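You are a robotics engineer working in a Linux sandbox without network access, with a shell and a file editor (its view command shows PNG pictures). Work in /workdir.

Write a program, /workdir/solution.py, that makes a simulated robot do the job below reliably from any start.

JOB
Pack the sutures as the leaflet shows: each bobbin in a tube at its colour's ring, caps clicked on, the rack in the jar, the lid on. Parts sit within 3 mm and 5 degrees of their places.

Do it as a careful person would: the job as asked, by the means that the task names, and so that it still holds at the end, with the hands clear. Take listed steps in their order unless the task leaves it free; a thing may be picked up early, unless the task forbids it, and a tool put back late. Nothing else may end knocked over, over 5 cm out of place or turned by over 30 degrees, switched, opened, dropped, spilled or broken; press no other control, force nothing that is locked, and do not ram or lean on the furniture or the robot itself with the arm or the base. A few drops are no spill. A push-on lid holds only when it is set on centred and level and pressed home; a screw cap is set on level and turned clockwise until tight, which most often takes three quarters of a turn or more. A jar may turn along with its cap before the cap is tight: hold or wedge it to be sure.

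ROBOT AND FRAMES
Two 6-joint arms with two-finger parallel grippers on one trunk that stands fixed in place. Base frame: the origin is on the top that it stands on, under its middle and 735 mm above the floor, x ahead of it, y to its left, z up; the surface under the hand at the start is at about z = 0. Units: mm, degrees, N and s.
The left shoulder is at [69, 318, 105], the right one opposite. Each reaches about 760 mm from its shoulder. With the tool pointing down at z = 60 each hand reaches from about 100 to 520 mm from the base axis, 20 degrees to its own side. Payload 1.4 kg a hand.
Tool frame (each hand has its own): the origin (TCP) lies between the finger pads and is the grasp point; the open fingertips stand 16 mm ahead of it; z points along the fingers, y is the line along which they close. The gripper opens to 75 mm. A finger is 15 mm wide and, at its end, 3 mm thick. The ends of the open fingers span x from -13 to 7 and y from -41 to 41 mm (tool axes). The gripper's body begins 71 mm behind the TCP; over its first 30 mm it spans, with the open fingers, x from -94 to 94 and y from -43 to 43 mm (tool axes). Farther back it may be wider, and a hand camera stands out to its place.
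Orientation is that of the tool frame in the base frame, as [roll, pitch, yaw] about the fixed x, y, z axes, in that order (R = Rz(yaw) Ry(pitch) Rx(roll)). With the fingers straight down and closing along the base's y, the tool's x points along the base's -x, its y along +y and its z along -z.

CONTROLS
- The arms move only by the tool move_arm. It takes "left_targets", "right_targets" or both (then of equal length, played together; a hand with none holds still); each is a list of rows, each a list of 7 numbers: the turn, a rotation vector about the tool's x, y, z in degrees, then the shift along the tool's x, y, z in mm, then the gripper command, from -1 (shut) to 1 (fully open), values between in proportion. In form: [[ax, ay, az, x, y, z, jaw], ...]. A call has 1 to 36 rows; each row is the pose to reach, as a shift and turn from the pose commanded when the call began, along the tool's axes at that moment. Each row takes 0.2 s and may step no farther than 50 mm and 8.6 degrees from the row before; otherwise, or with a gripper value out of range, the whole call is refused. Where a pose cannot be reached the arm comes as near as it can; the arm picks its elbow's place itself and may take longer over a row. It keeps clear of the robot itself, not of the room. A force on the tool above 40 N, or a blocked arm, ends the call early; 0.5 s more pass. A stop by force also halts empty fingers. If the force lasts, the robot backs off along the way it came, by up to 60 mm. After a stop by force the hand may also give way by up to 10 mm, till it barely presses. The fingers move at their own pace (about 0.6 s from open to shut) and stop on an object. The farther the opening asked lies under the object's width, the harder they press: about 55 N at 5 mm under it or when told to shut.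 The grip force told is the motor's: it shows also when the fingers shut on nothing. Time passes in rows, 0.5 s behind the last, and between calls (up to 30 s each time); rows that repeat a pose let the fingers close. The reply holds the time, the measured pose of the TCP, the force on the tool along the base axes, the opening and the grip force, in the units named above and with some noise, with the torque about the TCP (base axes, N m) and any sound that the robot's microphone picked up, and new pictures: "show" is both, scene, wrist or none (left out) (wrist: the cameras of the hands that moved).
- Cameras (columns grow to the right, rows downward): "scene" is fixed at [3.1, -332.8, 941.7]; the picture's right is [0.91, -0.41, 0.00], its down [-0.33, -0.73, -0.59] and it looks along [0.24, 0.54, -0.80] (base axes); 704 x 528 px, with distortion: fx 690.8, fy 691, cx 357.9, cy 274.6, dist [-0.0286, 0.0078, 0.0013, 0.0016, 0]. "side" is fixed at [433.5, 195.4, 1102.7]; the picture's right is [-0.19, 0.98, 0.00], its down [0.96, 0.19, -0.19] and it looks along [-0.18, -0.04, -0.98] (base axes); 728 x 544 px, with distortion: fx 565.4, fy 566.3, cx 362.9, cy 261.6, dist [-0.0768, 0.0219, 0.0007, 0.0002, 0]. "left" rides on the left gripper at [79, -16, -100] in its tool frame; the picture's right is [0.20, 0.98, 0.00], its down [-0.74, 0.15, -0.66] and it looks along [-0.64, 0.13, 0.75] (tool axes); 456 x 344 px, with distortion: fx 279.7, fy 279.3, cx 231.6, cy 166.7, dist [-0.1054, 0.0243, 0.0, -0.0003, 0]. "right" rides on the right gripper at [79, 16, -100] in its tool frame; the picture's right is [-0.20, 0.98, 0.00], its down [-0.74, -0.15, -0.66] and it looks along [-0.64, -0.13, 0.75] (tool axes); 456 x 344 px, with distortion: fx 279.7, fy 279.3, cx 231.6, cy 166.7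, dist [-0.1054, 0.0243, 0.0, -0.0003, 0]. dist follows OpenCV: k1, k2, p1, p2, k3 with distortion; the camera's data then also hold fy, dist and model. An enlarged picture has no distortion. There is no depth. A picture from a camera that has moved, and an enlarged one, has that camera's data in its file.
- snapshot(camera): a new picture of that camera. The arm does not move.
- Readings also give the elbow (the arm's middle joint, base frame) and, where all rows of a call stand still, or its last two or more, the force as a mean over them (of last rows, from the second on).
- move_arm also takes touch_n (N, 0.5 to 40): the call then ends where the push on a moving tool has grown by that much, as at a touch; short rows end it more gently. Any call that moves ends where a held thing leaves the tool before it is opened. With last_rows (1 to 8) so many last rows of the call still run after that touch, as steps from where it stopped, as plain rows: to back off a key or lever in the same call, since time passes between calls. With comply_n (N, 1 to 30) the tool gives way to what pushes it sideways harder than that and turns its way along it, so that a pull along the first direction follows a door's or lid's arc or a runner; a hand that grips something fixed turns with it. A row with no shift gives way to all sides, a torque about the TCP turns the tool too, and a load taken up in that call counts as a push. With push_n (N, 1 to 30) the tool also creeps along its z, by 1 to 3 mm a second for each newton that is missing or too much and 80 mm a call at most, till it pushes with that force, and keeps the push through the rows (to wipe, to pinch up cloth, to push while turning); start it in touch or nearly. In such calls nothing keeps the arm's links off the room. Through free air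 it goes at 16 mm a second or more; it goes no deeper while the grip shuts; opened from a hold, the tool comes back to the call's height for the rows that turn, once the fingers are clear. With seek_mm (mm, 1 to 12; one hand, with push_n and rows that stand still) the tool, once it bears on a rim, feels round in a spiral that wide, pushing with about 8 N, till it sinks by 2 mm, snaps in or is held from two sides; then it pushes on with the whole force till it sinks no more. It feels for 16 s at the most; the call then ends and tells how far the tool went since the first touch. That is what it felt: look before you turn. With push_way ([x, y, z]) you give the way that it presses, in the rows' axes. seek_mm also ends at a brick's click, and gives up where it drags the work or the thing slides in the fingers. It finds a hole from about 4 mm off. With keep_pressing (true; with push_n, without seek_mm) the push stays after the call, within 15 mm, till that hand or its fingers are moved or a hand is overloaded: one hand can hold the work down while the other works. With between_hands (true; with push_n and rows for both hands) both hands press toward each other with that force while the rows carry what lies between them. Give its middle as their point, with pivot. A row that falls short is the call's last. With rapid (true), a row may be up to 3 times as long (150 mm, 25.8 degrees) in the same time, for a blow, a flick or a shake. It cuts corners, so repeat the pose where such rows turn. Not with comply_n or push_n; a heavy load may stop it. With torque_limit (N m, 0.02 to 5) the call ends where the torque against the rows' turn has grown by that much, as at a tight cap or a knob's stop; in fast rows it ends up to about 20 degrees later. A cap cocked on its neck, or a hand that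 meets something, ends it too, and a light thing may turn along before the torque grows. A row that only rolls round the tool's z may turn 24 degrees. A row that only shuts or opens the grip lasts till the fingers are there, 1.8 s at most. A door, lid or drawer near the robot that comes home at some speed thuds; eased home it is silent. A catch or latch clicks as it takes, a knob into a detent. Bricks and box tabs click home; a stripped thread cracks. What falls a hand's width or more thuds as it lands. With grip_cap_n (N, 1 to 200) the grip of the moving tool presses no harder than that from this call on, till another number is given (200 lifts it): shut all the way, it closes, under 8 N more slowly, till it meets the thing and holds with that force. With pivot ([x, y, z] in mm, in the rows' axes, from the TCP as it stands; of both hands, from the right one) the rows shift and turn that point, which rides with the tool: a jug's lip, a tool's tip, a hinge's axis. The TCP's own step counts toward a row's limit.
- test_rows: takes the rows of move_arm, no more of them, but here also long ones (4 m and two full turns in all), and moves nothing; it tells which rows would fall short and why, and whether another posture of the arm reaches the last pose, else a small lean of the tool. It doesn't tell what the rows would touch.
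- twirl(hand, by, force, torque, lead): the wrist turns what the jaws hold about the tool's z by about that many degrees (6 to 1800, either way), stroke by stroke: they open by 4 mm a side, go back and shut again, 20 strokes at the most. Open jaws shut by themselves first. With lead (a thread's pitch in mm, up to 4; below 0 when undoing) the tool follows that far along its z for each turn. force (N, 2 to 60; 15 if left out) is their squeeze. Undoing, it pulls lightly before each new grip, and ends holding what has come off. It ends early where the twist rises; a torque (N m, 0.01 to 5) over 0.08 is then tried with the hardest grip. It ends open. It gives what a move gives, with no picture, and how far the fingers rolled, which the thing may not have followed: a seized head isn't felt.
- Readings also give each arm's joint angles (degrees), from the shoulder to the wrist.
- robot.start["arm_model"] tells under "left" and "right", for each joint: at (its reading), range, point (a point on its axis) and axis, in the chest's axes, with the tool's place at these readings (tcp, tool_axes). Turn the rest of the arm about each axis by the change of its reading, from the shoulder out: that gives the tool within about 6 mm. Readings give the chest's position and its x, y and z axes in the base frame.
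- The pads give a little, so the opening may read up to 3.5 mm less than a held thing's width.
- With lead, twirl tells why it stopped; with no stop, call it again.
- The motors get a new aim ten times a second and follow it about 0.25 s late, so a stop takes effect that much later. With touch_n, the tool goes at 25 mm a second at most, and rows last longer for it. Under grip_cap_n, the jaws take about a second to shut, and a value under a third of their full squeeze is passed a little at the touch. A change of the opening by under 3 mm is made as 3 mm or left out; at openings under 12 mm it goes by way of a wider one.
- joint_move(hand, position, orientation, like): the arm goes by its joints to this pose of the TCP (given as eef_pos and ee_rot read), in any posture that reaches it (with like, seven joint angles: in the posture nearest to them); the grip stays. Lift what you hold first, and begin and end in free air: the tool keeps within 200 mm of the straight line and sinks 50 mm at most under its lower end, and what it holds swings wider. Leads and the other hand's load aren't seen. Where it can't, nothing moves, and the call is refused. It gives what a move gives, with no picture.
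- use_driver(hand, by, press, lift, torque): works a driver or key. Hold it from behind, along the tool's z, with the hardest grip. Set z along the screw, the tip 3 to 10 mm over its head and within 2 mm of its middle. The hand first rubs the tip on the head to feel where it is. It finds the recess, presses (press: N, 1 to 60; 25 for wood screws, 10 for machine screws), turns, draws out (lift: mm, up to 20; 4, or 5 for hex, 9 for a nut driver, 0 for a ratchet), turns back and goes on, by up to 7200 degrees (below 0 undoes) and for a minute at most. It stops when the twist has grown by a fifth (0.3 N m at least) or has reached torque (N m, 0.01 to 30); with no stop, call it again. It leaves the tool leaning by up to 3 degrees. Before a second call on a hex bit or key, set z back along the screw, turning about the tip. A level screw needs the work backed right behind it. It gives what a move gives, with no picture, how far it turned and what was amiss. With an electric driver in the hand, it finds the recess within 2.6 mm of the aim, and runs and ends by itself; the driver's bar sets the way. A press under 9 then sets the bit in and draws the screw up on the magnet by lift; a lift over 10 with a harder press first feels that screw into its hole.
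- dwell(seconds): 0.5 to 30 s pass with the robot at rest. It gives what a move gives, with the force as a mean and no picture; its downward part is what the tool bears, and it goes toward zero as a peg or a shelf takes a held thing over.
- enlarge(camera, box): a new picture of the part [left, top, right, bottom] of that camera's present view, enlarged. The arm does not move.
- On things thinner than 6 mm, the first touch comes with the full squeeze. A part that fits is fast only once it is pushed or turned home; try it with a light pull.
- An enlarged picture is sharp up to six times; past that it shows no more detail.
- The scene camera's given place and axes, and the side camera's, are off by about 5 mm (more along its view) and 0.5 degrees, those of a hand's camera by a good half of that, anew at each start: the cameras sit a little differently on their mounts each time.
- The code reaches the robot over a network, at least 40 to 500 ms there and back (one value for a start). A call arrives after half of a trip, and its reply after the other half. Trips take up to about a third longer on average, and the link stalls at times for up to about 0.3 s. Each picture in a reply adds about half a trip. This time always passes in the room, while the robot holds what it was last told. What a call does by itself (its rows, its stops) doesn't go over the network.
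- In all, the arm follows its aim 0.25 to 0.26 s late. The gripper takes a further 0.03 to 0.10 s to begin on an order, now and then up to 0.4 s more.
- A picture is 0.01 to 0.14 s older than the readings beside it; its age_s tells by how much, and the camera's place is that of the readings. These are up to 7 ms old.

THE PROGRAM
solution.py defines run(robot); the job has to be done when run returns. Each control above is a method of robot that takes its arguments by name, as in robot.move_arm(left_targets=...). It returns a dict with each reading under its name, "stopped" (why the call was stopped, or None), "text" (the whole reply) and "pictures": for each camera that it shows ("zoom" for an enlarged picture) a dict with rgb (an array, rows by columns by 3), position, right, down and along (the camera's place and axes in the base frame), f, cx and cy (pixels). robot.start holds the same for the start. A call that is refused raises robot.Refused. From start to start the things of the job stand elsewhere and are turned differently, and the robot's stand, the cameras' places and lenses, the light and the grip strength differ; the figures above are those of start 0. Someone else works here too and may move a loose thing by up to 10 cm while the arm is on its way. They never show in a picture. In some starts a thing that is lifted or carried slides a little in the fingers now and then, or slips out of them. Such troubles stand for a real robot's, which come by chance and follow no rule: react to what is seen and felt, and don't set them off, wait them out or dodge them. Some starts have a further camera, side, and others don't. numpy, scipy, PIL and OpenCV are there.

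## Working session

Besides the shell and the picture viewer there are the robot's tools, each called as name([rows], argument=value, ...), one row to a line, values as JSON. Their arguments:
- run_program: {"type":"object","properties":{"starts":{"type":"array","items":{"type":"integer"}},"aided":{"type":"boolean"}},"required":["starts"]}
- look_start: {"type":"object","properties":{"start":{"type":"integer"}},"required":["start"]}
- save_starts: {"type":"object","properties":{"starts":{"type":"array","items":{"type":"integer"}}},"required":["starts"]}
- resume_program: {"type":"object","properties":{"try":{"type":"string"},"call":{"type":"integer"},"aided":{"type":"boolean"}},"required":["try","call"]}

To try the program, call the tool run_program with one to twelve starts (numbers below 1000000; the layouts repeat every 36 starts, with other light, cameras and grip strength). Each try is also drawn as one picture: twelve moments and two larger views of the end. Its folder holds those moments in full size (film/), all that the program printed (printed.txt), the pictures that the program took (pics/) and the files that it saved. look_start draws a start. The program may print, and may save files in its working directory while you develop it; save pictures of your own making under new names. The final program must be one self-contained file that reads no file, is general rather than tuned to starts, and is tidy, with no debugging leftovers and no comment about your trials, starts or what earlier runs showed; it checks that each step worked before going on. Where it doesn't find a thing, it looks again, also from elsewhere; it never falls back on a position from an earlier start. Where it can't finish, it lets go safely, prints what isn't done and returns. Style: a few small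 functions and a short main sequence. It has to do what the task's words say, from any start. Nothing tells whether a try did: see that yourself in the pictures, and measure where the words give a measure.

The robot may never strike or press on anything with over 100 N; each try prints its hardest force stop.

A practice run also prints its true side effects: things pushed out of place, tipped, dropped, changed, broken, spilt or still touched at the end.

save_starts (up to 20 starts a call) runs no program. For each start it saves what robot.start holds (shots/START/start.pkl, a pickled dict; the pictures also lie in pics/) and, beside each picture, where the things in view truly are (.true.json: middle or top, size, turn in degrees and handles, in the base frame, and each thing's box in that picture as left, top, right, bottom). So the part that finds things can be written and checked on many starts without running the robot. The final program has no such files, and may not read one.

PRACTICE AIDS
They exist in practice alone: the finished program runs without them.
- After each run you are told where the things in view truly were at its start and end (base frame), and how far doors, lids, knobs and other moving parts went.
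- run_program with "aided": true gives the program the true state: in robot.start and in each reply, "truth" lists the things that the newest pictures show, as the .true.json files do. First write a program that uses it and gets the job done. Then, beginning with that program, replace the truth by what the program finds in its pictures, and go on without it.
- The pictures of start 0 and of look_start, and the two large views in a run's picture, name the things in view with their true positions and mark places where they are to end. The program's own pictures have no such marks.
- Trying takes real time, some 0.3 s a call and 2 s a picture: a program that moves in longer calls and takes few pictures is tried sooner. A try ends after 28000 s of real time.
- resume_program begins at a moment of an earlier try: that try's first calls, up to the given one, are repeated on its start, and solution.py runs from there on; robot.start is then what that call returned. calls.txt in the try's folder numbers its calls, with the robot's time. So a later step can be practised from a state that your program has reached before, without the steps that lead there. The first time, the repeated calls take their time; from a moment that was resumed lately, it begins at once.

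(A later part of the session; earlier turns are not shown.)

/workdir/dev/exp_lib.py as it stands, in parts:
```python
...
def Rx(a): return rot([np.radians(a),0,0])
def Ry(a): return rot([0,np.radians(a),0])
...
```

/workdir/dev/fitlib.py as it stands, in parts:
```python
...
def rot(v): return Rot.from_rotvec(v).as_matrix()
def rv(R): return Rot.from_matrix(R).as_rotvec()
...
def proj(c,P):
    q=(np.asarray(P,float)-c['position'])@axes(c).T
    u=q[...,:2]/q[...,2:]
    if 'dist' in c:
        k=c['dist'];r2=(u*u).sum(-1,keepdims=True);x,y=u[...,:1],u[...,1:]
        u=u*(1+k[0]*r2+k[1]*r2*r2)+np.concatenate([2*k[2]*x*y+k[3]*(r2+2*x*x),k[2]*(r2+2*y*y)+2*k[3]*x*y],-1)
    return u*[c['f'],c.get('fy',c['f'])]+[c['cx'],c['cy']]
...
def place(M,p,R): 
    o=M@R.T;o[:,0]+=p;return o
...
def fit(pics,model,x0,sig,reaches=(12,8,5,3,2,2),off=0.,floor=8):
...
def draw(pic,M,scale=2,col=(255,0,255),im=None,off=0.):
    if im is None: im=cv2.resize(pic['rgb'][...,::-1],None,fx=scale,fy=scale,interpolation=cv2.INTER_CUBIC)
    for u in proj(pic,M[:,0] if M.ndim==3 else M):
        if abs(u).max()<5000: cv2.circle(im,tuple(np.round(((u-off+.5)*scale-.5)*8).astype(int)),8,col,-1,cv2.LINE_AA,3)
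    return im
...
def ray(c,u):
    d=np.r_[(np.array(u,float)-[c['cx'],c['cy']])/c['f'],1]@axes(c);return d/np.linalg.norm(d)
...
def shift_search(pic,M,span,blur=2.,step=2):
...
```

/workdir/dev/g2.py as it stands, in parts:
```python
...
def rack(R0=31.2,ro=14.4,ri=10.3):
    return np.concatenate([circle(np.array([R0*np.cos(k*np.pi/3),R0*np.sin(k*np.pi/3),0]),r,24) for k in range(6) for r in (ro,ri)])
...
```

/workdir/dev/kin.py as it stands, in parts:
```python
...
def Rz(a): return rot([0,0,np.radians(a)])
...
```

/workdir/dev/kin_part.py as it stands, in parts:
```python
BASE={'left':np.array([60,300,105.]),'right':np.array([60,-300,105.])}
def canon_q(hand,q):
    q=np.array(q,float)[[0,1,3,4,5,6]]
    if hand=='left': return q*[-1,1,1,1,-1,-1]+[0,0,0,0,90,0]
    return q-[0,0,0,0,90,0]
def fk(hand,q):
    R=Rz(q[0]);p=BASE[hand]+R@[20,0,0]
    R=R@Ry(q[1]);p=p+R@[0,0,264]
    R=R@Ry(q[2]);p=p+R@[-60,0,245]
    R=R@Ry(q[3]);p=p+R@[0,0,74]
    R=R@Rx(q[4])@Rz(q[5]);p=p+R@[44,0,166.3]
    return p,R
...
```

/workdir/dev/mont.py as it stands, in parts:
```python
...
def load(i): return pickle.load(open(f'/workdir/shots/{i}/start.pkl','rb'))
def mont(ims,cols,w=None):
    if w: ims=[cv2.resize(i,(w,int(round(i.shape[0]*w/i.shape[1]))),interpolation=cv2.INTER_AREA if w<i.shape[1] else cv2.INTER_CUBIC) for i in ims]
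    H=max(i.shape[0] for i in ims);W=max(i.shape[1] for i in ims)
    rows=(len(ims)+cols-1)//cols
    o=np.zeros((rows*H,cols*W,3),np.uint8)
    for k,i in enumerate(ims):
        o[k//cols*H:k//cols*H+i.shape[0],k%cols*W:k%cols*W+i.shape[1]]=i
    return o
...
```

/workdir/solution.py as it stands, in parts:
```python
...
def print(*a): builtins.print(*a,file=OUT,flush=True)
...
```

```bash
cd /workdir; cat > dev/g6.py <<'EOF'
import sys; sys.path.insert(0,'/workdir/dev')
from fitlib import *; from mont import mont,load
from kin import canon_q,Rz
from g2 import rack
np.set_printoptions(precision=2,suppress=True,linewidth=170)
TR={2:(280,105,-29),6:(286,120,163),13:(311,179,130),24:(356,-237,-45)}
out={}
for st in TR:
    L=pickle.load(open(f'/workdir/runs/008_start{st}/log.pkl','rb'))
    c0=np.array([*TR[st][:2],40.]);R0=Rz(TR[st][2]+30);res=[];ims=[]
    for i,e in enumerate(L):
        if e['kind']!='zoom': continue
        mv=L[i-1]
        p=e['r']['pictures']['zoom']
        M=rack(31.5,14.55,10.4)
        d,s=shift_search(p,place(M,c0,R0),110)
        dist=np.linalg.norm(c0-p['position']);c1=p['position']+ray(p,proj(p,c0)+d)*dist
        m=lambda x,pic,k:place(M,x[:3],rot(x[3:6])@R0)
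        x,j=fit([p],m,[*c1,0,0,0],[20]*3+[.1]*3,reaches=(6,5,4,4,3,2,2))
        print(st,mv['hand'],x[:3]-c0,np.degrees(x[3:6]),'%.2f %.2f'%(j['rms'],j['frac']),j['sd'][:3],np.degrees(j['sd'][3:6]),round(dist),mv['r']['stopped'])
        ims.append(draw(p,m(x,p,0),1))
        p=dict(p);p.pop('rgb')
        res.append((mv,p,x,j['frac'],j['sd']))
    out[st]=res
    cv2.imwrite(f'/workdir/view/g6_{st}.png',mont(ims,10,200))
pickle.dump(out,open('/workdir/dev/g6.pkl','wb'))
EOF
python dev/g6.py > view/g6.txt; head -70 view/g6.txt
```

```text
2 left [ 13.28 -12.78  -2.73] [-0.54 -4.    1.96] 0.20 0.89 [0.02 0.2  0.19] [0.09 0.09 0.06] 310 None
2 left [  9.36 -14.91   5.58] [-1.51 -3.65  1.97] 0.20 0.90 [0.06 0.21 0.22] [0.11 0.1  0.07] 308 None
2 left [  4.15 -26.28   6.84] [-3.63 -3.29  2.1 ] 0.20 0.93 [0.16 0.07 0.21] [0.13 0.13 0.07] 278 None
2 left [13.62 -3.06 -3.67] [ 0.68 -3.42  1.76] 0.28 0.57 [0.04 0.46 0.32] [0.1  0.12 0.09] 386 None
2 left [  8.8  -12.42   5.21] [-0.98 -3.41  1.79] 0.24 0.92 [0.04 0.2  0.16] [0.08 0.07 0.06] 293 None
2 left [  9.98 -18.6    3.33] [-1.81 -3.86  2.07] 0.18 0.92 [0.06 0.14 0.19] [0.11 0.11 0.06] 278 None
2 left [ 17.1  -10.93   2.99] [-0.62 -4.12  2.01] 0.23 0.90 [0.08 0.23 0.23] [0.1  0.09 0.06] 333 None
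2 left [ -2.29 -30.47   1.75] [-4.21 -2.71  1.99] 0.19 0.95 [0.15 0.03 0.21] [0.12 0.13 0.06] 295 None
2 left [  6.06 -20.34   3.05] [-2.09 -3.75  1.87] 0.21 0.87 [0.07 0.16 0.23] [0.14 0.14 0.07] 274 None
2 left [14.77 -6.85 -0.19] [ 0.18 -3.68  1.9 ] 0.22 0.92 [0.05 0.23 0.18] [0.08 0.07 0.06] 332 None
2 left [11.89 -5.78 -3.21] [ 0.35 -3.22  1.88] 0.26 0.93 [0.03 0.24 0.17] [0.07 0.07 0.06] 347 None
2 left [  1.45 -30.01   2.66] [-4.27 -2.92  2.  ] 0.19 0.95 [0.15 0.04 0.2 ] [0.11 0.12 0.06] 293 None
2 left [ 7.19 -7.37  2.36] [-0.36 -3.22  1.69] 0.23 0.91 [0.03 0.27 0.21] [0.09 0.09 0.08] 321 None
2 left [ 13.12 -13.94  -2.4 ] [-0.61 -3.83  1.88] 0.21 0.90 [0.03 0.19 0.18] [0.08 0.08 0.05] 326 None
2 left [15.79 -9.55  2.44] [-0.38 -3.7   1.83] 0.21 0.92 [0.04 0.22 0.19] [0.08 0.07 0.05] 352 None
2 left [ 7.07 -6.31  0.55] [-0.07 -2.86  1.64] 0.30 0.93 [0.04 0.21 0.14] [0.06 0.06 0.06] 322 None
2 left [16.18 -1.03 -4.71] [ 0.98 -3.45  1.95] 0.25 0.94 [0.04 0.28 0.2 ] [0.07 0.07 0.06] 392 None
2 left [  2.96 -29.44   3.68] [-4.78 -3.03  1.85] 0.22 0.96 [0.16 0.08 0.18] [0.09 0.09 0.06] 289 None
2 left [ 9.17 -5.18 -0.45] [ 0.39 -3.1   1.56] 0.24 0.93 [0.03 0.28 0.2 ] [0.08 0.07 0.07] 339 None
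2 left [15.21  5.54  1.61] [ 0.2  -1.62 -0.22] 0.51 0.52 [0.09 0.6  0.38] [0.14 0.12 0.13] 391 None
2 left [19.67 -4.84  0.21] [ 0.28 -3.88  2.03] 0.23 0.94 [0.06 0.22 0.2 ] [0.08 0.07 0.06] 370 None
2 left [  2.23 -31.21   1.4 ] [-4.34 -3.01  2.09] 0.16 0.95 [0.11 0.05 0.17] [0.1  0.1  0.05] 290 None
2 left [12.47  3.07 -9.81] [ 1.76 -2.69  1.58] 0.29 0.94 [0.03 0.33 0.18] [0.06 0.06 0.06] 433 None
2 left [  4.45 -12.56   1.15] [-1.05 -3.09  1.78] 0.20 0.91 [0.05 0.17 0.17] [0.09 0.08 0.06] 289 None
2 left [13.42 -8.34 -1.55] [ 0.04 -3.47  1.8 ] 0.26 0.93 [0.03 0.25 0.2 ] [0.08 0.08 0.06] 355 None
2 left [ 7.79  2.48 -1.23] [ 1.11 -2.61  1.51] 0.25 0.95 [0.06 0.33 0.19] [0.07 0.06 0.07] 368 None
2 left [  3.34 -18.3    4.84] [-2.14 -3.44  1.85] 0.24 0.91 [0.04 0.2  0.24] [0.13 0.12 0.07] 282 None
2 left [  1.75 -20.62   3.  ] [-2.3  -3.44  1.84] 0.18 0.86 [0.05 0.15 0.22] [0.14 0.14 0.07] 266 None
2 left [13.28 -6.98  2.12] [ 0.01 -3.47  1.76] 0.23 0.93 [0.06 0.21 0.17] [0.07 0.07 0.06] 325 None
2 left [12.18 -4.86 -0.43] [ 0.31 -3.29  1.88] 0.23 0.94 [0.04 0.26 0.19] [0.07 0.07 0.07] 342 None
2 right [ 8.   15.22 22.77] [ 2.98 -2.17 -0.18] 0.32 0.96 [0.05 0.46 0.18] [0.06 0.06 0.08] 447 None
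2 right [ 2.99 24.64 20.14] [ 3.92 -0.64 -0.83] 0.25 0.95 [0.05 0.37 0.23] [0.08 0.08 0.07] 406 None
2 right [-5.68 24.15 10.89] [ 4.21  0.6  -1.25] 0.23 0.95 [0.04 0.25 0.21] [0.1  0.1  0.07] 319 None
2 right [ 5.91 19.29 20.76] [ 3.82 -1.15 -0.68] 0.28 0.96 [0.06 0.33 0.17] [0.07 0.07 0.07] 390 None
2 right [ 4.   21.85 19.39] [ 3.92 -0.79 -0.57] 0.27 0.94 [0.08 0.29 0.19] [0.08 0.07 0.06] 381 None
2 right [ 6.4  19.79 18.74] [ 3.85 -0.93 -0.96] 0.28 0.89 [0.08 0.37 0.22] [0.08 0.08 0.07] 392 None
2 right [ 9.14 20.84 15.51] [ 3.68 -1.54 -1.05] 0.29 0.95 [0.07 0.33 0.2 ] [0.08 0.07 0.06] 407 None
2 right [-0.59 23.22 13.09] [ 4.19 -0.3  -0.9 ] 0.24 0.92 [0.05 0.26 0.19] [0.1  0.09 0.07] 313 None
2 right [-3.39 21.94 19.11] [ 3.99  0.06 -1.09] 0.30 0.95 [0.04 0.32 0.17] [0.07 0.07 0.07] 343 None
2 right [ 3.43 23.35 16.17] [ 4.04 -0.4  -1.12] 0.26 0.60 [0.09 0.36 0.27] [0.11 0.14 0.08] 388 None
2 right [ 0.97 22.21 17.81] [ 4.11 -0.25 -0.68] 0.29 0.76 [0.1  0.35 0.23] [0.09 0.1  0.08] 361 None
2 right [-1.55 24.78 20.8 ] [ 4.   -0.24 -0.86] 0.28 0.97 [0.04 0.37 0.21] [0.08 0.08 0.08] 397 None
2 right [16.96 12.19 15.14] [ 2.43 -2.7  -1.05] 0.33 0.95 [0.05 0.48 0.2 ] [0.06 0.06 0.08] 496 None
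2 right [ 5.72 20.12 13.43] [ 3.92 -0.79 -1.21] 0.27 0.94 [0.04 0.25 0.18] [0.08 0.08 0.06] 348 None
2 right [13.93 15.12 13.47] [ 2.97 -2.33 -1.28] 0.32 0.93 [0.1  0.44 0.18] [0.07 0.06 0.07] 454 None
2 right [ 1.99 23.99 14.69] [ 4.1  -0.31 -0.93] 0.26 0.94 [0.04 0.24 0.21] [0.09 0.09 0.07] 344 None
2 right [ 1.91 22.5  22.06] [ 3.96 -0.55 -0.53] 0.26 0.94 [0.1  0.33 0.2 ] [0.08 0.08 0.07] 386 None
2 right [-3.71 21.12 10.88] [ 4.13  0.57 -0.9 ] 0.24 0.93 [0.12 0.15 0.17] [0.09 0.09 0.06] 298 None
2 right [ 5.48 18.77 23.22] [ 3.51 -1.35 -0.55] 0.29 0.74 [0.1  0.47 0.2 ] [0.08 0.07 0.09] 420 None
2 right [-0.65 22.06 13.59] [ 4.11  0.26 -1.15] 0.24 0.75 [0.14 0.32 0.26] [0.11 0.12 0.07] 353 None
2 right [16.01 12.75 17.16] [ 2.69 -2.49 -1.13] 0.33 0.96 [0.05 0.46 0.19] [0.06 0.06 0.08] 486 None
2 right [ 4.91 21.23 15.99] [ 3.76 -1.36 -0.87] 0.28 0.74 [0.12 0.37 0.21] [0.09 0.08 0.08] 387 None
2 right [13.36 15.57 23.41] [ 2.92 -2.37 -0.43] 0.32 0.96 [0.07 0.41 0.2 ] [0.07 0.06 0.07] 486 None
2 right [-3.8 19.7 14.3] [ 4.08  0.68 -0.89] 0.28 0.94 [0.16 0.18 0.17] [0.08 0.08 0.06] 324 None
2 right [ 4.16 19.94 24.16] [ 3.67 -1.01 -0.98] 0.29 0.97 [0.06 0.48 0.19] [0.07 0.07 0.09] 425 None
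2 right [11.83 13.88 21.01] [ 3.15 -2.04 -0.74] 0.33 0.96 [0.06 0.36 0.16] [0.07 0.06 0.07] 429 None
2 right [ 3.29 21.72 19.05] [ 4.07 -0.23 -0.98] 0.32 0.95 [0.11 0.19 0.16] [0.07 0.07 0.05] 392 None
2 right [ 5.09 23.51 21.12] [ 3.85 -0.88 -0.87] 0.27 0.96 [0.04 0.39 0.23] [0.08 0.08 0.08] 416 None
2 right [-7.84 22.67 17.32] [ 4.16  0.48 -0.21] 0.28 0.95 [0.07 0.25 0.15] [0.08 0.07 0.07] 302 None
2 right [ 4.29 20.73 14.6 ] [ 4.02 -0.36 -1.29] 0.26 0.57 [0.12 0.51 0.37] [0.12 0.17 0.08] 366 None
6 left [ 0.45 -2.64  1.3 ] [-0.74 -0.01  0.35] 0.27 0.93 [0.02 0.19 0.21] [0.1  0.1  0.06] 301 None
6 left [-0.48 -2.92  1.45] [-0.98  0.14  0.26] 0.30 0.92 [0.06 0.21 0.25] [0.12 0.12 0.07] 299 None
6 left [-2.15 -4.95  0.49] [-1.4   0.4   0.13] 0.28 0.90 [0.17 0.04 0.24] [0.13 0.13 0.07] 277 None
6 left [ 0.68 -1.54  1.24] [-0.36 -0.03  0.18] 0.26 0.75 [0.03 0.38 0.28] [0.09 0.1  0.08] 375 None
6 left [-0.27 -3.12  1.4 ] [-1.05  0.17  0.35] 0.29 0.91 [0.06 0.13 0.21] [0.13 0.13 0.06] 271 None
6 left [ 0.33 -3.51  1.96] [-0.7  -0.08  0.09] 0.29 0.94 [0.07 0.2  0.23] [0.1  0.1  0.06] 326 None
6 left [-3.25 -5.35 -0.54] [-1.48  0.51  0.23] 0.29 0.95 [0.16 0.06 0.23] [0.11 0.12 0.06] 297 None
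6 left [-1.8  -3.99  1.39] [-1.2   0.3   0.19] 0.32 0.90 [0.07 0.14 0.25] [0.17 0.16 0.07] 270 None
6 left [ 0.58 -1.15  0.42] [-0.16  0.02  0.01] 0.26 0.94 [0.03 0.3  0.17] [0.06 0.06 0.06] 409 None
6 left [ 0.76 -2.21  1.27] [-0.56 -0.02  0.23] 0.26 0.95 [0.04 0.22 0.19] [0.08 0.08 0.06] 321 None
```

```bash
cd /workdir; cat > dev/g7.py <<'EOF'
import sys; sys.path.insert(0,'/workdir/dev')
from fitlib import *; from kin import *
from scipy.optimize import least_squares
np.set_printoptions(precision=2,suppress=True,linewidth=190)
TR={2:(280,105,-29),6:(286,120,163),13:(311,179,130),24:(356,-237,-45)}
out=pickle.load(open('/workdir/dev/g6.pkl','rb'))
def chain(hand,q):
    R=Rz(q[0]);p=BASE[hand]+R@[20,0,0];J=[(BASE[hand],np.array([0,0,1.])),(p,R[:,1])]
    R=R@Ry(q[1]);p=p+R@[0,0,264];J.append((p,R[:,1]))
    R=R@Ry(q[2]);p=p+R@[-60,0,245];J.append((p,R[:,1]))
    R=R@Ry(q[3]);p=p+R@[0,0,74];J.append((p,R[:,0]))
    R=R@Rx(q[4]);J.append((p,R[:,2]));R=R@Rz(q[5]);t=p+R@[44,0,166.3]
    return J,t,R
def grav(hand,q):
    J,t,R=chain(hand,q)
    ms=[((J[1][0]+J[2][0])/2,1.3,1),((J[2][0]+J[3][0])/2,1.0,2),((J[3][0]+J[4][0])/2,.45,3),(J[4][0]+R@[0,0,20],.4,4),(t+R@[-35,0,-85],.7,5)]
    return np.array([sum(np.cross(c-J[j][0],[0,0,-9.81e-3*m])@J[j][1] for c,m,k in ms if k>=j) for j in range(6)])
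def data(st,hand):
    D=[];prev=None
    for mv,p,y,f,sd in out[st]:
        if mv['hand']!=hand: continue
        q=canon_q(hand,mv['r'][hand+'_joint angles']);pr=np.array(mv['r'][hand+'_eef_pos']);Rr=Rot.from_euler('xyz',mv['r'][hand+'_ee_rot'],degrees=True).as_matrix()
        dq=np.zeros(6) if prev is None else np.sign(q-prev);prev=q
        if f<.8: continue
        D.append(dict(q=q,pr=pr,Rr=Rr,t=Rr.T@(y[:3]-pr),Q=Rr.T@rot(y[3:6]),g=grav(hand,q),dq=dq))
    return D
SIG=dict(off=[5]*6,cam=[6]*3,camr=[.6]*3,rack=[.35,.35,.2],yaw=[.35],flex=[1e-4]+[.3]*5,back=[.3]*6,btilt=[2,2],bpos=[10]*3,gain=[.02]*6)
def solve(st,hand,keys,show=False,sig={}):
    D=data(st,hand);c0=np.array([*TR[st][:2],40.]);S={**SIG,**sig}
    def un(x):
        P={k:np.zeros(len(v)) for k,v in S.items()};i=0
        for k in keys: n=len(S[k]);P[k]=x[i:i+n]*S[k];i+=n
        return P
    def res(x):
        P=un(x);o=[]
        for d in D:
            q=d['q'];p0,R0=fk(hand,q);p1,R1=fk(hand,q+P['off']+P['flex']*d['g']+P['back']*d['dq']+P['gain']*q)
            B=rot(np.radians([*P['btilt'],0]));p1=BASE[hand]+B@(p1-BASE[hand])+P['bpos'];R1=B@R1
            Rt=R1@R0.T@d['Rr'];pt=d['pr']+p1-p0
            e=pt+Rt@(d['t']+P['cam'])-c0-P['rack'];w=np.degrees(rv(Rt@rot(np.radians(P['camr']))@d['Q']@Rz(-P['yaw'][0])))
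            # camera rotation about camera centre
            e=e+Rt@np.cross(np.radians(P['camr']),d['t']-[79,-16 if hand=='left' else 16,-100])
            o+=[*(e/.5),*(w/.12)]
        return np.r_[o,x]
    n=sum(len(S[k]) for k in keys)
    s=least_squares(res,np.zeros(n));r=s.fun[:-n].reshape(-1,6)*([.5]*3+[.12]*3)
    sd=np.sqrt(np.diag(np.linalg.inv(s.jac.T@s.jac)))
    print(st,hand,len(D),'rms',np.sqrt((r**2).mean(0)),' '.join(f'{k}{un(s.x)[k]}' for k in keys))
    if show:
        print('   sd',' '.join(f'{k}{un(sd)[k]}' for k in keys))
    if show>1:
        for d,e in zip(D,r): print(d['q'].round(0),d['dq'],d['g'],e)
if __name__=='__main__':
  for keys in (['off','cam','camr','rack','yaw'],['off','cam','camr','rack','yaw','back'],['off','cam','camr','rack','yaw','flex'],['off','cam','camr','rack','yaw','flex','back']):
    print(keys)
    for st in TR:
        for h in ('left','right'): solve(st,h,keys)
EOF
python dev/g7.py
```

```text
['off', 'cam', 'camr', 'rack', 'yaw']
2 left 28 rms [1.19 1.26 0.9  0.11 0.07 0.09] off[ 2.26  1.13 -1.25  4.53  0.64  4.22] cam[0.4  0.21 2.1 ] camr[-0.23  0.18 -1.81] rack[-4.34  3.38 -0.01] yaw[1.82]
2 right 24 rms [1.04 0.7  0.74 0.14 0.11 0.09] off[-0.37  0.39 -0.15  2.78  2.32  4.12] cam[ 4.11 -8.21 -1.37] camr[ 0.03  0.2  -4.75] rack[-1.91 -3.16 -0.02] yaw[-1.36]
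6 left 29 rms [0.44 0.4  0.95 0.21 0.15 0.09] off[ 0.01  0.39 -0.3   0.65 -0.37  0.08] cam[-0.15 -0.05  0.32] camr[-0.61 -0.17  0.24] rack[-0.34  0.24  0.03] yaw[0.13]
6 right 29 rms [0.75 0.44 0.94 0.18 0.15 0.11] off[ 0.32  0.18  0.26 -0.68  0.42 -1.13] cam[ 2.97 -1.2  -4.86] camr[0.55 0.35 0.02] rack[0.03 0.06 0.09] yaw[-0.]
13 left 21 rms [0.38 0.5  0.65 0.19 0.11 0.15] off[-1.21  0.29 -0.21 -0.39 -1.42  2.88] cam[ 7.56 -5.32 -6.54] camr[-0.74 -0.68  0.45] rack[0.52 0.01 0.06] yaw[-1.13]
13 right 28 rms [1.11 0.71 1.25 0.2  0.16 0.13] off[ 1.53  0.14  0.26 -2.88  0.93  1.32] cam[ 3.96  2.96 -5.24] camr[ 0.23 -0.13 -0.03] rack[ 1.54  2.78 -0.02] yaw[0.67]
24 left 30 rms [1.39 0.81 1.26 0.18 0.19 0.18] off[-0.8   0.05  0.21 -2.47 -0.09  0.87] cam[ 7.87 -1.99 -9.9 ] camr[ 0.24 -0.03  0.12] rack[ 1.44 -2.44  0.18] yaw[-0.88]
24 right 30 rms [0.54 0.98 0.66 0.11 0.08 0.16] off[ 0.1  -0.64  0.86 -2.41 -0.71 -0.25] cam[ 5.89  0.1  -5.33] camr[ 0.31  0.02 -0.01] rack[4.   0.75 0.05] yaw[0.54]
['off', 'cam', 'camr', 'rack', 'yaw', 'back']
2 left 28 rms [1.14 1.25 0.86 0.11 0.08 0.13] off[ 2.21  1.22 -1.25  4.42  0.67  3.19] cam[0.65 2.28 1.64] camr[-0.26  0.19 -0.82] rack[-4.03  3.11 -0.01] yaw[1.8] back[-0.13  0.02  0.05  0.04 -0.02 -0.1 ]
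2 right 24 rms [0.93 0.69 0.78 0.14 0.13 0.11] off[-0.34  0.57 -0.33  2.78  2.26  1.09] cam[ 3.54 -0.69 -1.58] camr[ 0.12  0.25 -1.61] rack[-1.85 -3.04 -0.04] yaw[-1.4] back[-0.11 -0.07 -0.04 -0.02 -0.   -0.1 ]
6 left 29 rms [0.42 0.39 0.92 0.2  0.15 0.09] off[-0.02  0.39 -0.36  0.71 -0.4   0.1 ] cam[-0.05 -0.01  0.61] camr[-0.6  -0.2   0.21] rack[-0.36  0.25  0.02] yaw[0.12] back[-0.01  0.07  0.02 -0.01 -0.03 -0.01]
6 right 29 rms [0.62 0.44 0.92 0.18 0.15 0.08] off[ 0.33  0.2   0.16 -0.63  0.45 -1.17] cam[ 2.97 -1.24 -4.48] camr[0.5  0.34 0.04] rack[0.12 0.22 0.09] yaw[0.04] back[-0.05  0.02 -0.01 -0.05 -0.03 -0.11]
13 left 21 rms [0.33 0.45 0.65 0.18 0.12 0.13] off[-1.21  0.26 -0.18 -0.42 -1.45  2.89] cam[ 7.48 -5.57 -6.59] camr[-0.74 -0.68  0.38] rack[ 0.56 -0.02  0.05] yaw[-1.09] back[-0.01  0.05 -0.02 -0.03 -0.04 -0.07]
13 right 28 rms [1.1  0.68 1.22 0.2  0.16 0.11] off[ 1.51  0.16  0.17 -2.8   0.93  1.28] cam[ 3.91  2.9  -4.9 ] camr[ 0.21 -0.13 -0.03] rack[1.59 2.86 0.  ] yaw[0.7] back[ 0.   -0.03 -0.01 -0.02 -0.02 -0.07]
24 left 30 rms [1.21 0.67 1.19 0.16 0.17 0.13] off[-0.84 -0.21  0.35 -2.28 -0.11  0.87] cam[ 7.38 -1.77 -8.56] camr[ 0.17 -0.16  0.07] rack[ 1.31 -2.22  0.08] yaw[-0.81] back[-0.    0.06  0.03 -0.01 -0.17 -0.03]
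24 right 30 rms [0.54 1.   0.63 0.11 0.07 0.12] off[ 0.09 -0.71  0.98 -2.48 -0.71 -0.24] cam[ 5.72  0.22 -5.51] camr[ 0.32  0.03 -0.01] rack[3.98 0.75 0.05] yaw[0.52] back[ 0.02  0.02 -0.01 -0.01 -0.02 -0.08]
['off', 'cam', 'camr', 'rack', 'yaw', 'flex']
2 left 28 rms [1.1  1.3  0.86 0.12 0.08 0.09] off[ 2.31  1.42 -3.22  4.74  0.67  4.28] cam[ 0.57 -0.07  3.38] camr[-0.26  0.17 -1.82] rack[-4.18  3.23 -0.03] yaw[1.84] flex[-0.   -0.03  0.3   0.47  0.13 -0.01]
2 right 24 rms [1.   0.71 0.65 0.15 0.14 0.09] off[-0.37  0.72 -1.35  3.17  2.35  4.39] cam[ 4.85 -8.73  0.42] camr[ 0.01  0.15 -5.03] rack[-1.77 -2.9  -0.02] yaw[-1.36] flex[-0.   -0.02  0.1   0.16  0.17 -0.02]
6 left 29 rms [0.37 0.38 0.91 0.21 0.13 0.09] off[ 0.01 -0.15 -0.3   0.05 -0.41  0.09] cam[-0.67 -0.22 -1.71] camr[-0.59 -0.09  0.15] rack[-0.41  0.27 -0.01] yaw[0.2] flex[-0.    0.07  0.13  0.28 -0.58  0.02]
6 right 29 rms [0.7  0.4  0.82 0.14 0.12 0.1 ] off[ 0.3  -0.22 -1.42 -0.36  0.43 -1.06] cam[ 3.22 -1.39 -2.99] camr[ 0.51  0.25 -0.05] rack[-0.15 -0.26  0.01] yaw[-0.03] flex[0.   0.06 0.26 0.24 0.62 0.01]
13 left 21 rms [0.36 0.46 0.51 0.18 0.09 0.14] off[-1.2  -0.33 -0.71 -0.77 -1.47  2.94] cam[ 6.95 -5.77 -7.99] camr[-0.71 -0.6   0.29] rack[0.42 0.04 0.02] yaw[-1.03] flex[-0.    0.1   0.18  0.15 -0.36  0.04]
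13 right 28 rms [1.14 0.68 1.17 0.17 0.16 0.12] off[ 1.45 -0.48 -1.4  -2.59  0.9   1.27] cam[ 3.7   2.71 -4.23] camr[ 0.16 -0.08 -0.05] rack[ 1.28  2.28 -0.02] yaw[0.68] flex[ 0.    0.05  0.33 -0.31  0.26  0.05]
24 left 30 rms [1.37 0.76 1.1  0.15 0.19 0.16] off[-0.72 -0.97  0.58 -2.49 -0.01  0.91] cam[ 7.28 -1.7  -8.11] camr[ 0.29 -0.08  0.12] rack[ 0.83 -1.35  0.03] yaw[-0.84] flex[-0.    0.07  0.01  0.28  0.83 -0.01]
24 right 30 rms [0.52 0.97 0.53 0.13 0.1  0.15] off[ 0.1  -1.    3.1  -2.54 -0.69 -0.24] cam[ 5.76  0.19 -5.89] camr[ 0.31 -0.02 -0.02] rack[3.53 0.65 0.02] yaw[0.54] flex[ 0.    0.05 -0.38  0.04  0.31  0.04]
['off', 'cam', 'camr', 'rack', 'yaw', 'flex', 'back']
2 left 28 rms [1.01 1.29 0.83 0.12 0.09 0.13] off[ 2.27  1.6  -3.38  4.63  0.69  3.2 ] cam[0.83 2.04 2.92] camr[-0.29  0.17 -0.79] rack[-3.85  2.94 -0.03] yaw[1.83] flex[-0.   -0.05  0.33  0.49  0.12 -0.  ] back[-0.13  0.02  0.03  0.05 -0.02 -0.09]
2 right 24 rms [0.91 0.71 0.69 0.15 0.15 0.11] off[-0.33  0.86 -1.29  3.08  2.27  1.8 ] cam[ 4.23 -2.2  -0.48] camr[ 0.11  0.21 -2.32] rack[-1.72 -2.8  -0.02] yaw[-1.39] flex[ 0.   -0.02  0.1   0.    0.1  -0.01] back[-0.11 -0.06 -0.04 -0.02 -0.   -0.1 ]
6 left 29 rms [0.4  0.38 0.87 0.2  0.13 0.09] off[-0.02 -0.1   0.07  0.12 -0.43  0.1 ] cam[-0.59 -0.11 -1.43] camr[-0.58 -0.11  0.14] rack[-0.39  0.27 -0.01] yaw[0.17] flex[-0.    0.07  0.04  0.28 -0.65  0.02] back[-0.    0.05  0.03  0.   -0.04 -0.02]
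6 right 29 rms [0.57 0.39 0.81 0.14 0.11 0.08] off[ 0.3  -0.2  -1.56 -0.37  0.46 -1.12] cam[ 3.11 -1.37 -2.92] camr[ 0.48  0.26 -0.03] rack[-0.05 -0.09  0.02] yaw[0.01] flex[-0.    0.06  0.28  0.21  0.53 -0.01] back[-0.05  0.   -0.01 -0.02 -0.03 -0.12]
13 left 21 rms [0.34 0.42 0.5  0.18 0.1  0.12] off[-1.2  -0.32 -0.48 -0.81 -1.48  2.92] cam[ 6.96 -5.86 -8.09] camr[-0.71 -0.59  0.28] rack[0.46 0.01 0.03] yaw[-1.02] flex[ 0.    0.1   0.14  0.15 -0.43  0.02] back[-0.02  0.   -0.01 -0.02 -0.05 -0.08]
13 right 28 rms [1.14 0.64 1.08 0.16 0.15 0.11] off[ 1.43 -0.77 -0.92 -2.89  0.91  1.25] cam[ 3.17  2.7  -4.65] camr[ 0.13 -0.05 -0.04] rack[ 1.27  2.26 -0.02] yaw[0.7] flex[ 0.    0.08  0.29 -0.13  0.12  0.03] back[ 0.01 -0.09 -0.04  0.01 -0.02 -0.08]
24 left 30 rms [1.25 0.64 1.01 0.14 0.16 0.12] off[-0.76 -0.96  0.38 -2.42 -0.13  0.92] cam[ 7.16 -1.62 -7.49] camr[ 0.26 -0.08  0.08] rack[ 1.01 -1.66  0.01] yaw[-0.83] flex[-0.    0.07  0.03  0.31 -0.09 -0.03] back[ 0.01  0.01  0.01  0.02 -0.18 -0.04]
24 right 30 rms [0.53 0.96 0.52 0.13 0.1  0.11] off[ 0.09 -1.06  3.74 -2.68 -0.7  -0.23] cam[ 5.53  0.32 -6.43] camr[ 0.32  0.   -0.02] rack[3.5  0.65 0.03] yaw[0.52] flex[ 0.    0.05 -0.46 -0.    0.21  0.01] back[ 0.02 -0.02 -0.02 -0.02 -0.01 -0.08]
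```

```bash
cd /workdir; cat > dev/g8.py <<'EOF'
from g7 import *
for keys in (['off','cam','camr','rack','yaw','bpos'],['off','cam','camr','rack','yaw','bpos','btilt'],['off','cam','camr','rack','yaw','bpos','gain'],['off','cam','camr','rack','yaw','bpos','flex','back']):
    print(keys)
    for st in TR:
        for h in ('left','right'): solve(st,h,keys)
EOF
cd dev; python g8.py
```

```text
['off', 'cam', 'camr', 'rack', 'yaw', 'bpos']
2 left 28 rms [0.36 0.35 0.65 0.11 0.07 0.08] off[ 0.59  0.25 -0.88  5.1   0.71  2.64] cam[ 3.14  3.4  -4.01] camr[-0.26  0.18 -0.13] rack[-0.02  0.    0.  ] yaw[0.07] bpos[16.81 -1.38 -7.32]
2 right 24 rms [0.63 0.41 0.58 0.14 0.11 0.09] off[ 0.83  0.09 -0.79  3.82  2.37 -0.68] cam[ 3.82  2.26 -4.07] camr[ 0.01  0.11 -0.02] rack[-0.02 -0.    0.  ] yaw[-0.11] bpos[13.48  2.92 -5.92]
6 left 29 rms [0.38 0.38 0.97 0.21 0.15 0.09] off[-0.13  0.42 -0.8   1.12 -0.36  0.09] cam[-0.08 -0.17 -0.48] camr[-0.62 -0.17  0.22] rack[-0. -0.  0.] yaw[0.] bpos[ 1.36  0.06 -2.79]
6 right 29 rms [0.69 0.48 0.95 0.19 0.15 0.11] off[ 0.36  0.22 -0.09 -0.38  0.41 -1.12] cam[ 2.54 -1.22 -5.63] camr[0.56 0.36 0.04] rack[-0.  0.  0.] yaw[0.01] bpos[ 0.21 -0.11 -2.31]
13 left 21 rms [0.38 0.51 0.58 0.18 0.1  0.15] off[-0.07  0.58 -1.56  0.65 -1.43  2.99] cam[ 7.14 -5.02 -6.43] camr[-0.72 -0.67  0.39] rack[0.   0.01 0.  ] yaw[-0.04] bpos[-3.55 -5.14 -4.61]
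13 right 28 rms [0.84 0.51 1.13 0.2  0.16 0.12] off[ 0.92  0.51  0.53 -3.59  0.89  1.35] cam[ 2.77  2.78 -3.27] camr[ 0.21 -0.05 -0.04] rack[ 0.01  0.   -0.  ] yaw[0.07] bpos[-9.32 -3.87  3.92]
24 left 30 rms [1.27 0.91 1.14 0.18 0.18 0.17] off[-0.04  0.33 -0.19 -2.48 -0.05  0.76] cam[ 6.65 -1.44 -9.79] camr[0.26 0.07 0.2 ] rack[ 0.01 -0.    0.  ] yaw[-0.1] bpos[-10.25   0.61  -1.23]
24 right 30 rms [0.3  0.48 0.3  0.11 0.08 0.16] off[-0.48  0.   -0.45 -1.78 -0.71 -0.3 ] cam[ 4.39 -0.38 -2.06] camr[ 0.3   0.05 -0.02] rack[ 0.01 -0.    0.  ] yaw[0.02] bpos[-9.19  1.14 -0.78]
['off', 'cam', 'camr', 'rack', 'yaw', 'bpos', 'btilt']
2 left 28 rms [0.33 0.34 0.23 0.08 0.06 0.08] off[ 0.72  0.23 -0.25  4.64  0.84  2.66] cam[ 3.19  4.44 -4.62] camr[-0.04  0.24 -0.09] rack[-0.02  0.    0.  ] yaw[0.06] bpos[16.92 -1.96 -6.41] btilt[ 0.18 -0.39]
2 right 24 rms [0.62 0.38 0.3  0.05 0.06 0.1 ] off[ 0.76  0.3  -0.8   3.79  2.23 -0.66] cam[ 3.36  1.58 -4.13] camr[-0.14  0.25 -0.01] rack[-0.02 -0.    0.  ] yaw[-0.11] bpos[13.2  2.6 -6.7] btilt[ 0.02 -0.46]
6 left 29 rms [0.31 0.37 0.17 0.05 0.05 0.07] off[ 0.08  0.69  0.02  0.47 -0.18  0.4 ] cam[-1.33  0.74 -1.62] camr[-0.26  0.23  0.01] rack[-0.  0.  0.] yaw[0.] bpos[ 1.13 -0.62 -2.59] btilt[ 0.03 -0.98]
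6 right 29 rms [0.62 0.35 0.35 0.04 0.05 0.1 ] off[ 0.18  0.44  0.13 -0.59  0.13 -0.98] cam[ 2.14 -2.79 -4.91] camr[ 0.19  0.54 -0.  ] rack[0. 0. 0.] yaw[0.01] bpos[-0.18 -0.62 -2.22] btilt[-0.08 -0.83]
13 left 21 rms [0.32 0.5  0.21 0.05 0.06 0.11] off[ 0.03  0.78 -0.34 -0.35 -1.3   3.24] cam[ 4.84 -5.03 -7.74] camr[-0.49 -0.13  0.14] rack[0.   0.01 0.  ] yaw[-0.04] bpos[-3.85 -4.97 -2.73] btilt[ 0.03 -0.89]
13 right 28 rms [0.78 0.42 0.32 0.09 0.05 0.13] off[ 0.75  0.98  0.04 -3.33  0.55  1.48] cam[ 2.07  1.35 -3.29] camr[-0.08  0.12 -0.01] rack[ 0.01  0.01 -0.  ] yaw[0.07] bpos[-9.99 -4.67  1.  ] btilt[-0.09 -0.86]
24 left 30 rms [1.17 0.71 0.47 0.1  0.06 0.16] off[-0.05  0.67 -0.29 -2.51  0.31  0.44] cam[ 6.87 -0.12 -9.48] camr[0.37 0.14 0.18] rack[ 0.01 -0.    0.  ] yaw[-0.09] bpos[-9.79  1.87 -1.59] btilt[ 0.16 -0.8 ]
24 right 30 rms [0.28 0.47 0.34 0.07 0.08 0.15] off[-0.51  0.18 -0.33 -1.89 -0.75 -0.27] cam[ 3.52 -0.63 -2.47] camr[ 0.23  0.25 -0.04] rack[ 0.01 -0.    0.  ] yaw[0.02] bpos[-9.38  1.03 -1.3 ] btilt[ 0.01 -0.36]
['off', 'cam', 'camr', 'rack', 'yaw', 'bpos', 'gain']
2 left 28 rms [0.32 0.35 0.63 0.1  0.08 0.07] off[ 0.52  0.19 -0.33  4.86  0.71  2.66] cam[ 3.23  3.55 -4.28] camr[-0.24  0.2  -0.13] rack[-0.02  0.    0.  ] yaw[0.06] bpos[16.48 -1.33 -5.8 ] gain[-0.    0.01 -0.   -0.    0.   -0.  ]
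2 right 24 rms [0.6  0.39 0.55 0.12 0.1  0.08] off[ 0.64 -0.14 -0.7   4.35  2.4  -0.8 ] cam[ 3.84  2.18 -3.29] camr[-0.06  0.05 -0.03] rack[-0.02 -0.    0.  ] yaw[-0.11] bpos[14.    3.93 -5.83] gain[ 0.  0. -0. -0. -0. -0.]
6 left 29 rms [0.32 0.36 0.91 0.21 0.13 0.08] off[-0.2   0.09  0.65  0.33 -0.42  0.2 ] cam[-0.82 -0.22 -4.21] camr[-0.56  0.05  0.07] rack[-0. -0.  0.] yaw[0.01] bpos[ 1.27  0.03 -1.41] gain[-0.    0.01  0.   -0.01  0.01 -0.  ]
6 right 29 rms [0.68 0.41 0.87 0.15 0.13 0.1 ] off[ 0.27  0.08 -0.3   0.93  0.42 -1.17] cam[ 2.92 -1.34 -3.69] camr[ 0.48  0.28 -0.04] rack[-0. -0.  0.] yaw[0.01] bpos[ 0.57  0.62 -2.18] gain[ 0.    0.01 -0.   -0.01 -0.   -0.  ]
13 left 21 rms [0.4  0.44 0.52 0.18 0.08 0.11] off[-0.09  0.25 -0.43  0.57 -1.46  2.99] cam[ 6.47 -5.34 -8.33] camr[-0.68 -0.55  0.31] rack[0.   0.01 0.  ] yaw[-0.04] bpos[-2.95 -4.89 -2.71] gain[ 0.    0.01  0.   -0.01  0.01 -0.  ]
13 right 28 rms [0.82 0.48 1.13 0.17 0.15 0.11] off[ 0.62  0.18 -0.02 -2.3   0.91  1.21] cam[ 2.85  2.59 -1.61] camr[ 0.09 -0.1  -0.09] rack[ 0.01  0.   -0.  ] yaw[0.07] bpos[-8.61 -2.4   1.99] gain[ 0.    0.01  0.   -0.01 -0.   -0.  ]
24 left 30 rms [1.28 0.76 1.07 0.15 0.18 0.16] off[ 0.11 -0.05 -0.42 -0.94 -0.01  0.9 ] cam[ 7.01 -1.53 -6.75] camr[ 0.32 -0.04  0.18] rack[0.01 0.   0.  ] yaw[-0.1] bpos[-9.18 -0.67 -1.89] gain[ 0.    0.   -0.   -0.01 -0.01 -0.  ]
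24 right 30 rms [0.3  0.47 0.3  0.11 0.07 0.12] off[-0.48 -0.09 -0.06 -1.42 -0.7  -0.25] cam[ 4.45 -0.18 -1.83] camr[ 0.32  0.04 -0.01] rack[ 0.01 -0.    0.  ] yaw[0.02] bpos[-9.03  1.08 -0.9 ] gain[ 0. -0. -0. -0. -0. -0.]
['off', 'cam', 'camr', 'rack', 'yaw', 'bpos', 'flex', 'back']
2 left 28 rms [0.3  0.34 0.61 0.1  0.08 0.08] off[ 0.58 -0.21 -0.05  4.42  0.68  2.61] cam[ 3.31  3.6  -3.86] camr[-0.22  0.17 -0.12] rack[-0.02  0.    0.  ] yaw[0.06] bpos[16.99 -1.61 -4.5 ] flex[-0.    0.05 -0.    0.22 -0.04 -0.  ] back[ 0.01  0.01 -0.02 -0.01 -0.02 -0.01]
2 right 24 rms [0.55 0.34 0.57 0.13 0.1  0.08] off[ 0.83 -0.07 -0.88  3.65  2.34 -0.67] cam[ 3.95  2.4  -3.41] camr[ 0.05  0.08 -0.03] rack[-0.02 -0.    0.  ] yaw[-0.11] bpos[13.5   2.75 -4.35] flex[-0.    0.03  0.06 -0.01  0.23 -0.  ] back[-0.04 -0.04 -0.01 -0.01 -0.02 -0.03]
6 left 29 rms [0.37 0.36 0.87 0.2  0.13 0.08] off[-0.17 -0.3   0.7  -0.1  -0.43  0.12] cam[-0.38 -0.12 -1.99] camr[-0.57 -0.11  0.13] rack[-0.  0. -0.] yaw[0.] bpos[ 1.49 -0.05  0.52] flex[-0.    0.08 -0.01  0.27 -0.63  0.02] back[ 0.01  0.06  0.03  0.   -0.03 -0.01]
6 right 29 rms [0.54 0.41 0.81 0.14 0.12 0.08] off[ 0.3  -0.19 -1.99 -0.13  0.46 -1.12] cam[ 2.95 -1.4  -3.51] camr[ 0.48  0.27 -0.02] rack[-0. -0.  0.] yaw[0.01] bpos[ 0.22  0.31 -1.49] flex[-0.    0.06  0.32  0.13  0.47 -0.01] back[-0.04  0.01 -0.01 -0.02 -0.04 -0.12]
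13 left 21 rms [0.31 0.42 0.51 0.17 0.09 0.12] off[-0.16  0.02 -1.8  -0.09 -1.48  2.98] cam[ 6.67 -5.51 -7.54] camr[-0.7  -0.59  0.27] rack[0.   0.01 0.  ] yaw[-0.03] bpos[-3.45 -4.63 -2.71] flex[-0.    0.08  0.21  0.06 -0.41  0.02] back[-0.03  0.   -0.01 -0.02 -0.06 -0.09]
13 right 28 rms [0.82 0.43 0.99 0.16 0.15 0.11] off[ 0.83  0.1  -0.98 -3.43  0.89  1.32] cam[ 2.47  2.66 -2.04] camr[ 0.14 -0.04 -0.08] rack[ 0.01  0.   -0.  ] yaw[0.08] bpos[-9.52 -3.76  3.63] flex[0.   0.05 0.25 0.14 0.28 0.02] back[-0.02 -0.1  -0.05  0.02 -0.02 -0.1 ]
24 left 30 rms [1.06 0.59 0.99 0.14 0.15 0.11] off[-0.06 -0.03 -0.15 -2.8  -0.14  0.84] cam[ 7.6  -1.72 -4.91] camr[ 0.26 -0.04  0.12] rack[ 0.01 -0.   -0.  ] yaw[-0.11] bpos[-10.22   1.88   3.74] flex[ 0.    0.03  0.05  0.41 -0.27 -0.03] back[-0.02  0.    0.01  0.01 -0.2  -0.06]
24 right 30 rms [0.3  0.49 0.28 0.1  0.06 0.12] off[-0.46 -0.06 -0.31 -1.88 -0.72 -0.28] cam[ 4.39 -0.26 -1.51] camr[ 0.31  0.   -0.03] rack[ 0.01 -0.   -0.  ] yaw[0.02] bpos[-9.32  0.93  0.02] flex[ 0.    0.01 -0.    0.05  0.16  0.01] back[ 0.   -0.02 -0.01 -0.01 -0.05 -0.09]
```

```bash
cd /workdir
cat dev/mont.py; python - <<'EOF'
import sys; sys.path.insert(0,'dev')
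from mont import *
import cv2
ims=[load(i)['pictures']['side']['rgb'][...,::-1] for i in (0,2,5,9,14,26)]
cv2.imwrite('view/a.png',mont(ims,3,640))
EOF
ls view | head -50
```

```text
import pickle,cv2,numpy as np,sys
def load(i): return pickle.load(open(f'/workdir/shots/{i}/start.pkl','rb'))
def mont(ims,cols,w=None):
    if w: ims=[cv2.resize(i,(w,int(round(i.shape[0]*w/i.shape[1]))),interpolation=cv2.INTER_AREA if w<i.shape[1] else cv2.INTER_CUBIC) for i in ims]
    H=max(i.shape[0] for i in ims);W=max(i.shape[1] for i in ims)
    rows=(len(ims)+cols-1)//cols
    o=np.zeros((rows*H,cols*W,3),np.uint8)
    for k,i in enumerate(ims):
        o[k//cols*H:k//cols*H+i.shape[0],k%cols*W:k%cols*W+i.shape[1]]=i
    return o
if __name__=='__main__':
    for b in range(3):
        ims=[]
        for i in range(b*12,b*12+12):
            im=load(i)['pictures']['scene']['rgb'][...,::-1].copy()
            cv2.putText(im,str(i),(10,40),0,1.2,(0,0,255),3); ims.append(im)
        cv2.imwrite(f'/workdir/view/m{b}.png',mont(ims,4,480))
a.png
b.png
c.png
g6.txt
g6_13.png
g6_2.png
g6_24.png
g6_6.png
m0.png
m1.png
m2.png
r0.png
r1.png
r2.png
r7.png
s0.png
```

View /workdir/view/a.png

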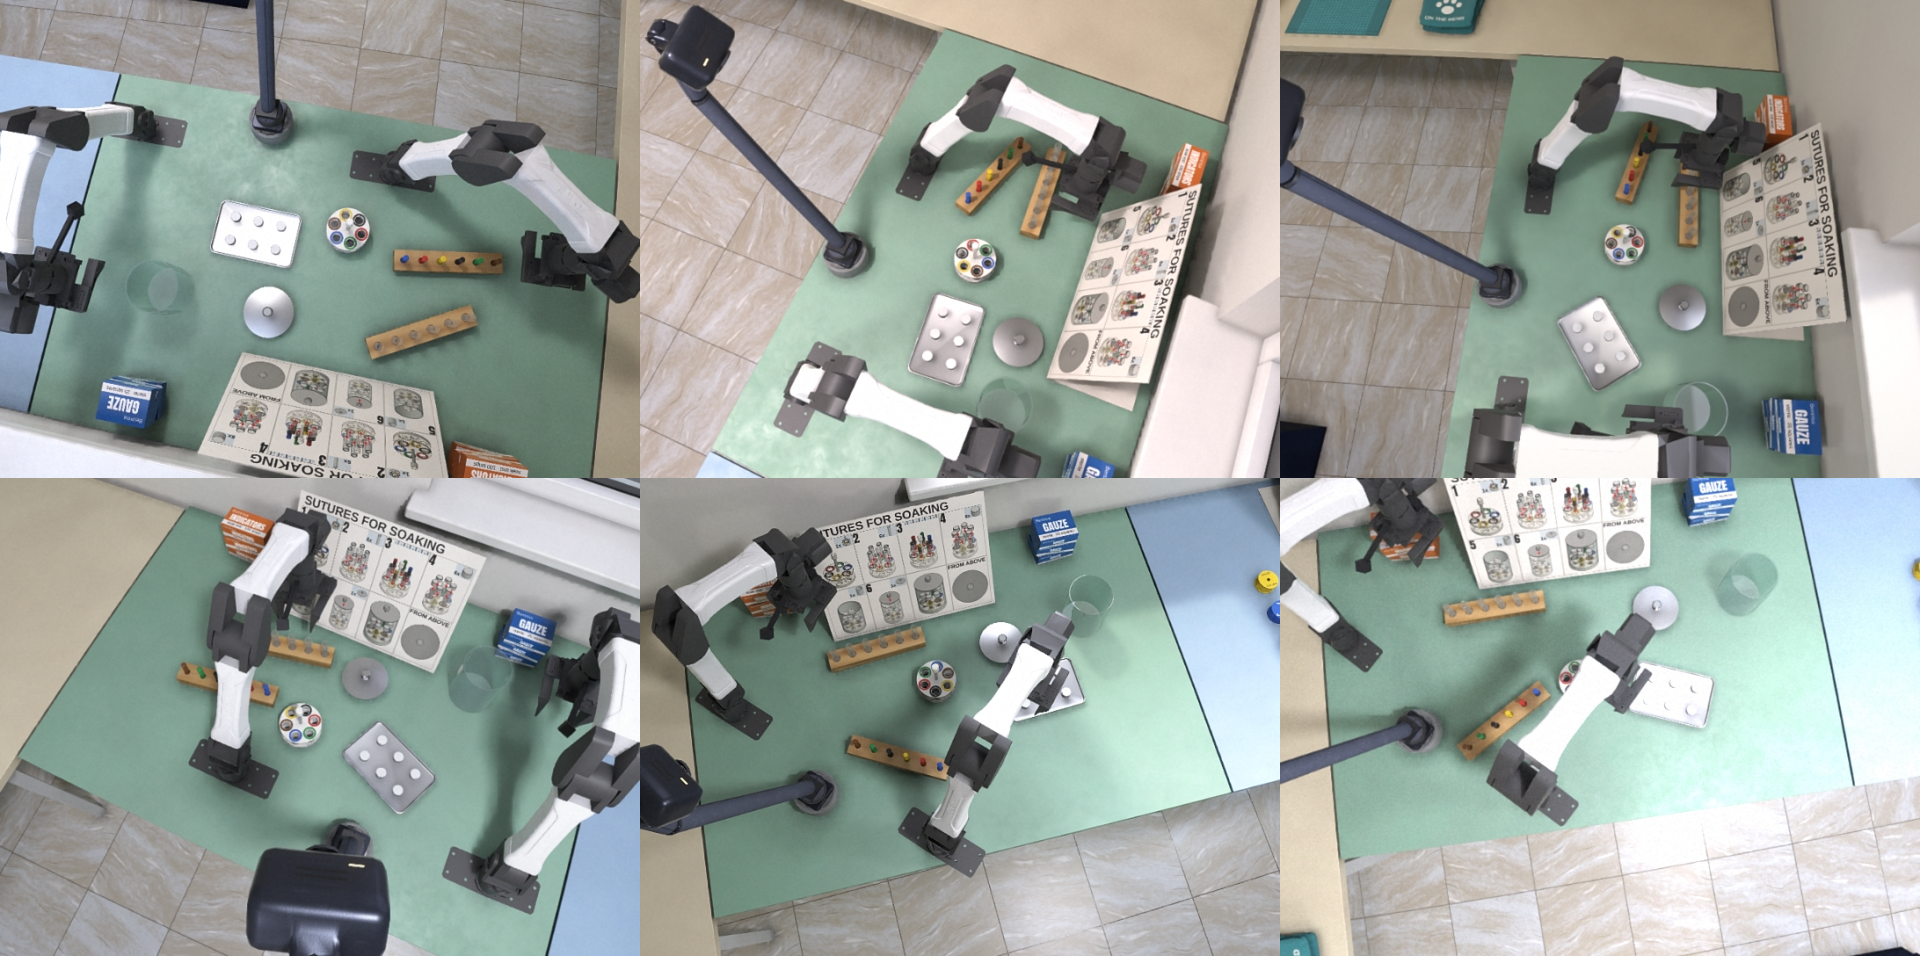

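```bash
cd /workdir; python - <<'EOF'
import sys; sys.path.insert(0,'dev')
from mont import *
import cv2,pickle
L=pickle.load(open('runs/006_start1/log.pkl','rb'))
ims=[]
for i,e in enumerate(L):
    for c,p in e['r']['pictures'].items():
        im=p['rgb'][...,::-1].copy(); cv2.putText(im,f"{i} {e['tag']} {c}",(5,20),0,.7,(0,0,255),2); ims.append(im)
print(len(ims))
cv2.imwrite('view/a.png',mont(ims[:20],4,456))
s=load(0)
cv2.imwrite('view/b.png',mont([s['pictures'][c]['rgb'][...,::-1] for c in ('scene','side')],2,960))
EOF
```

```text
23
```

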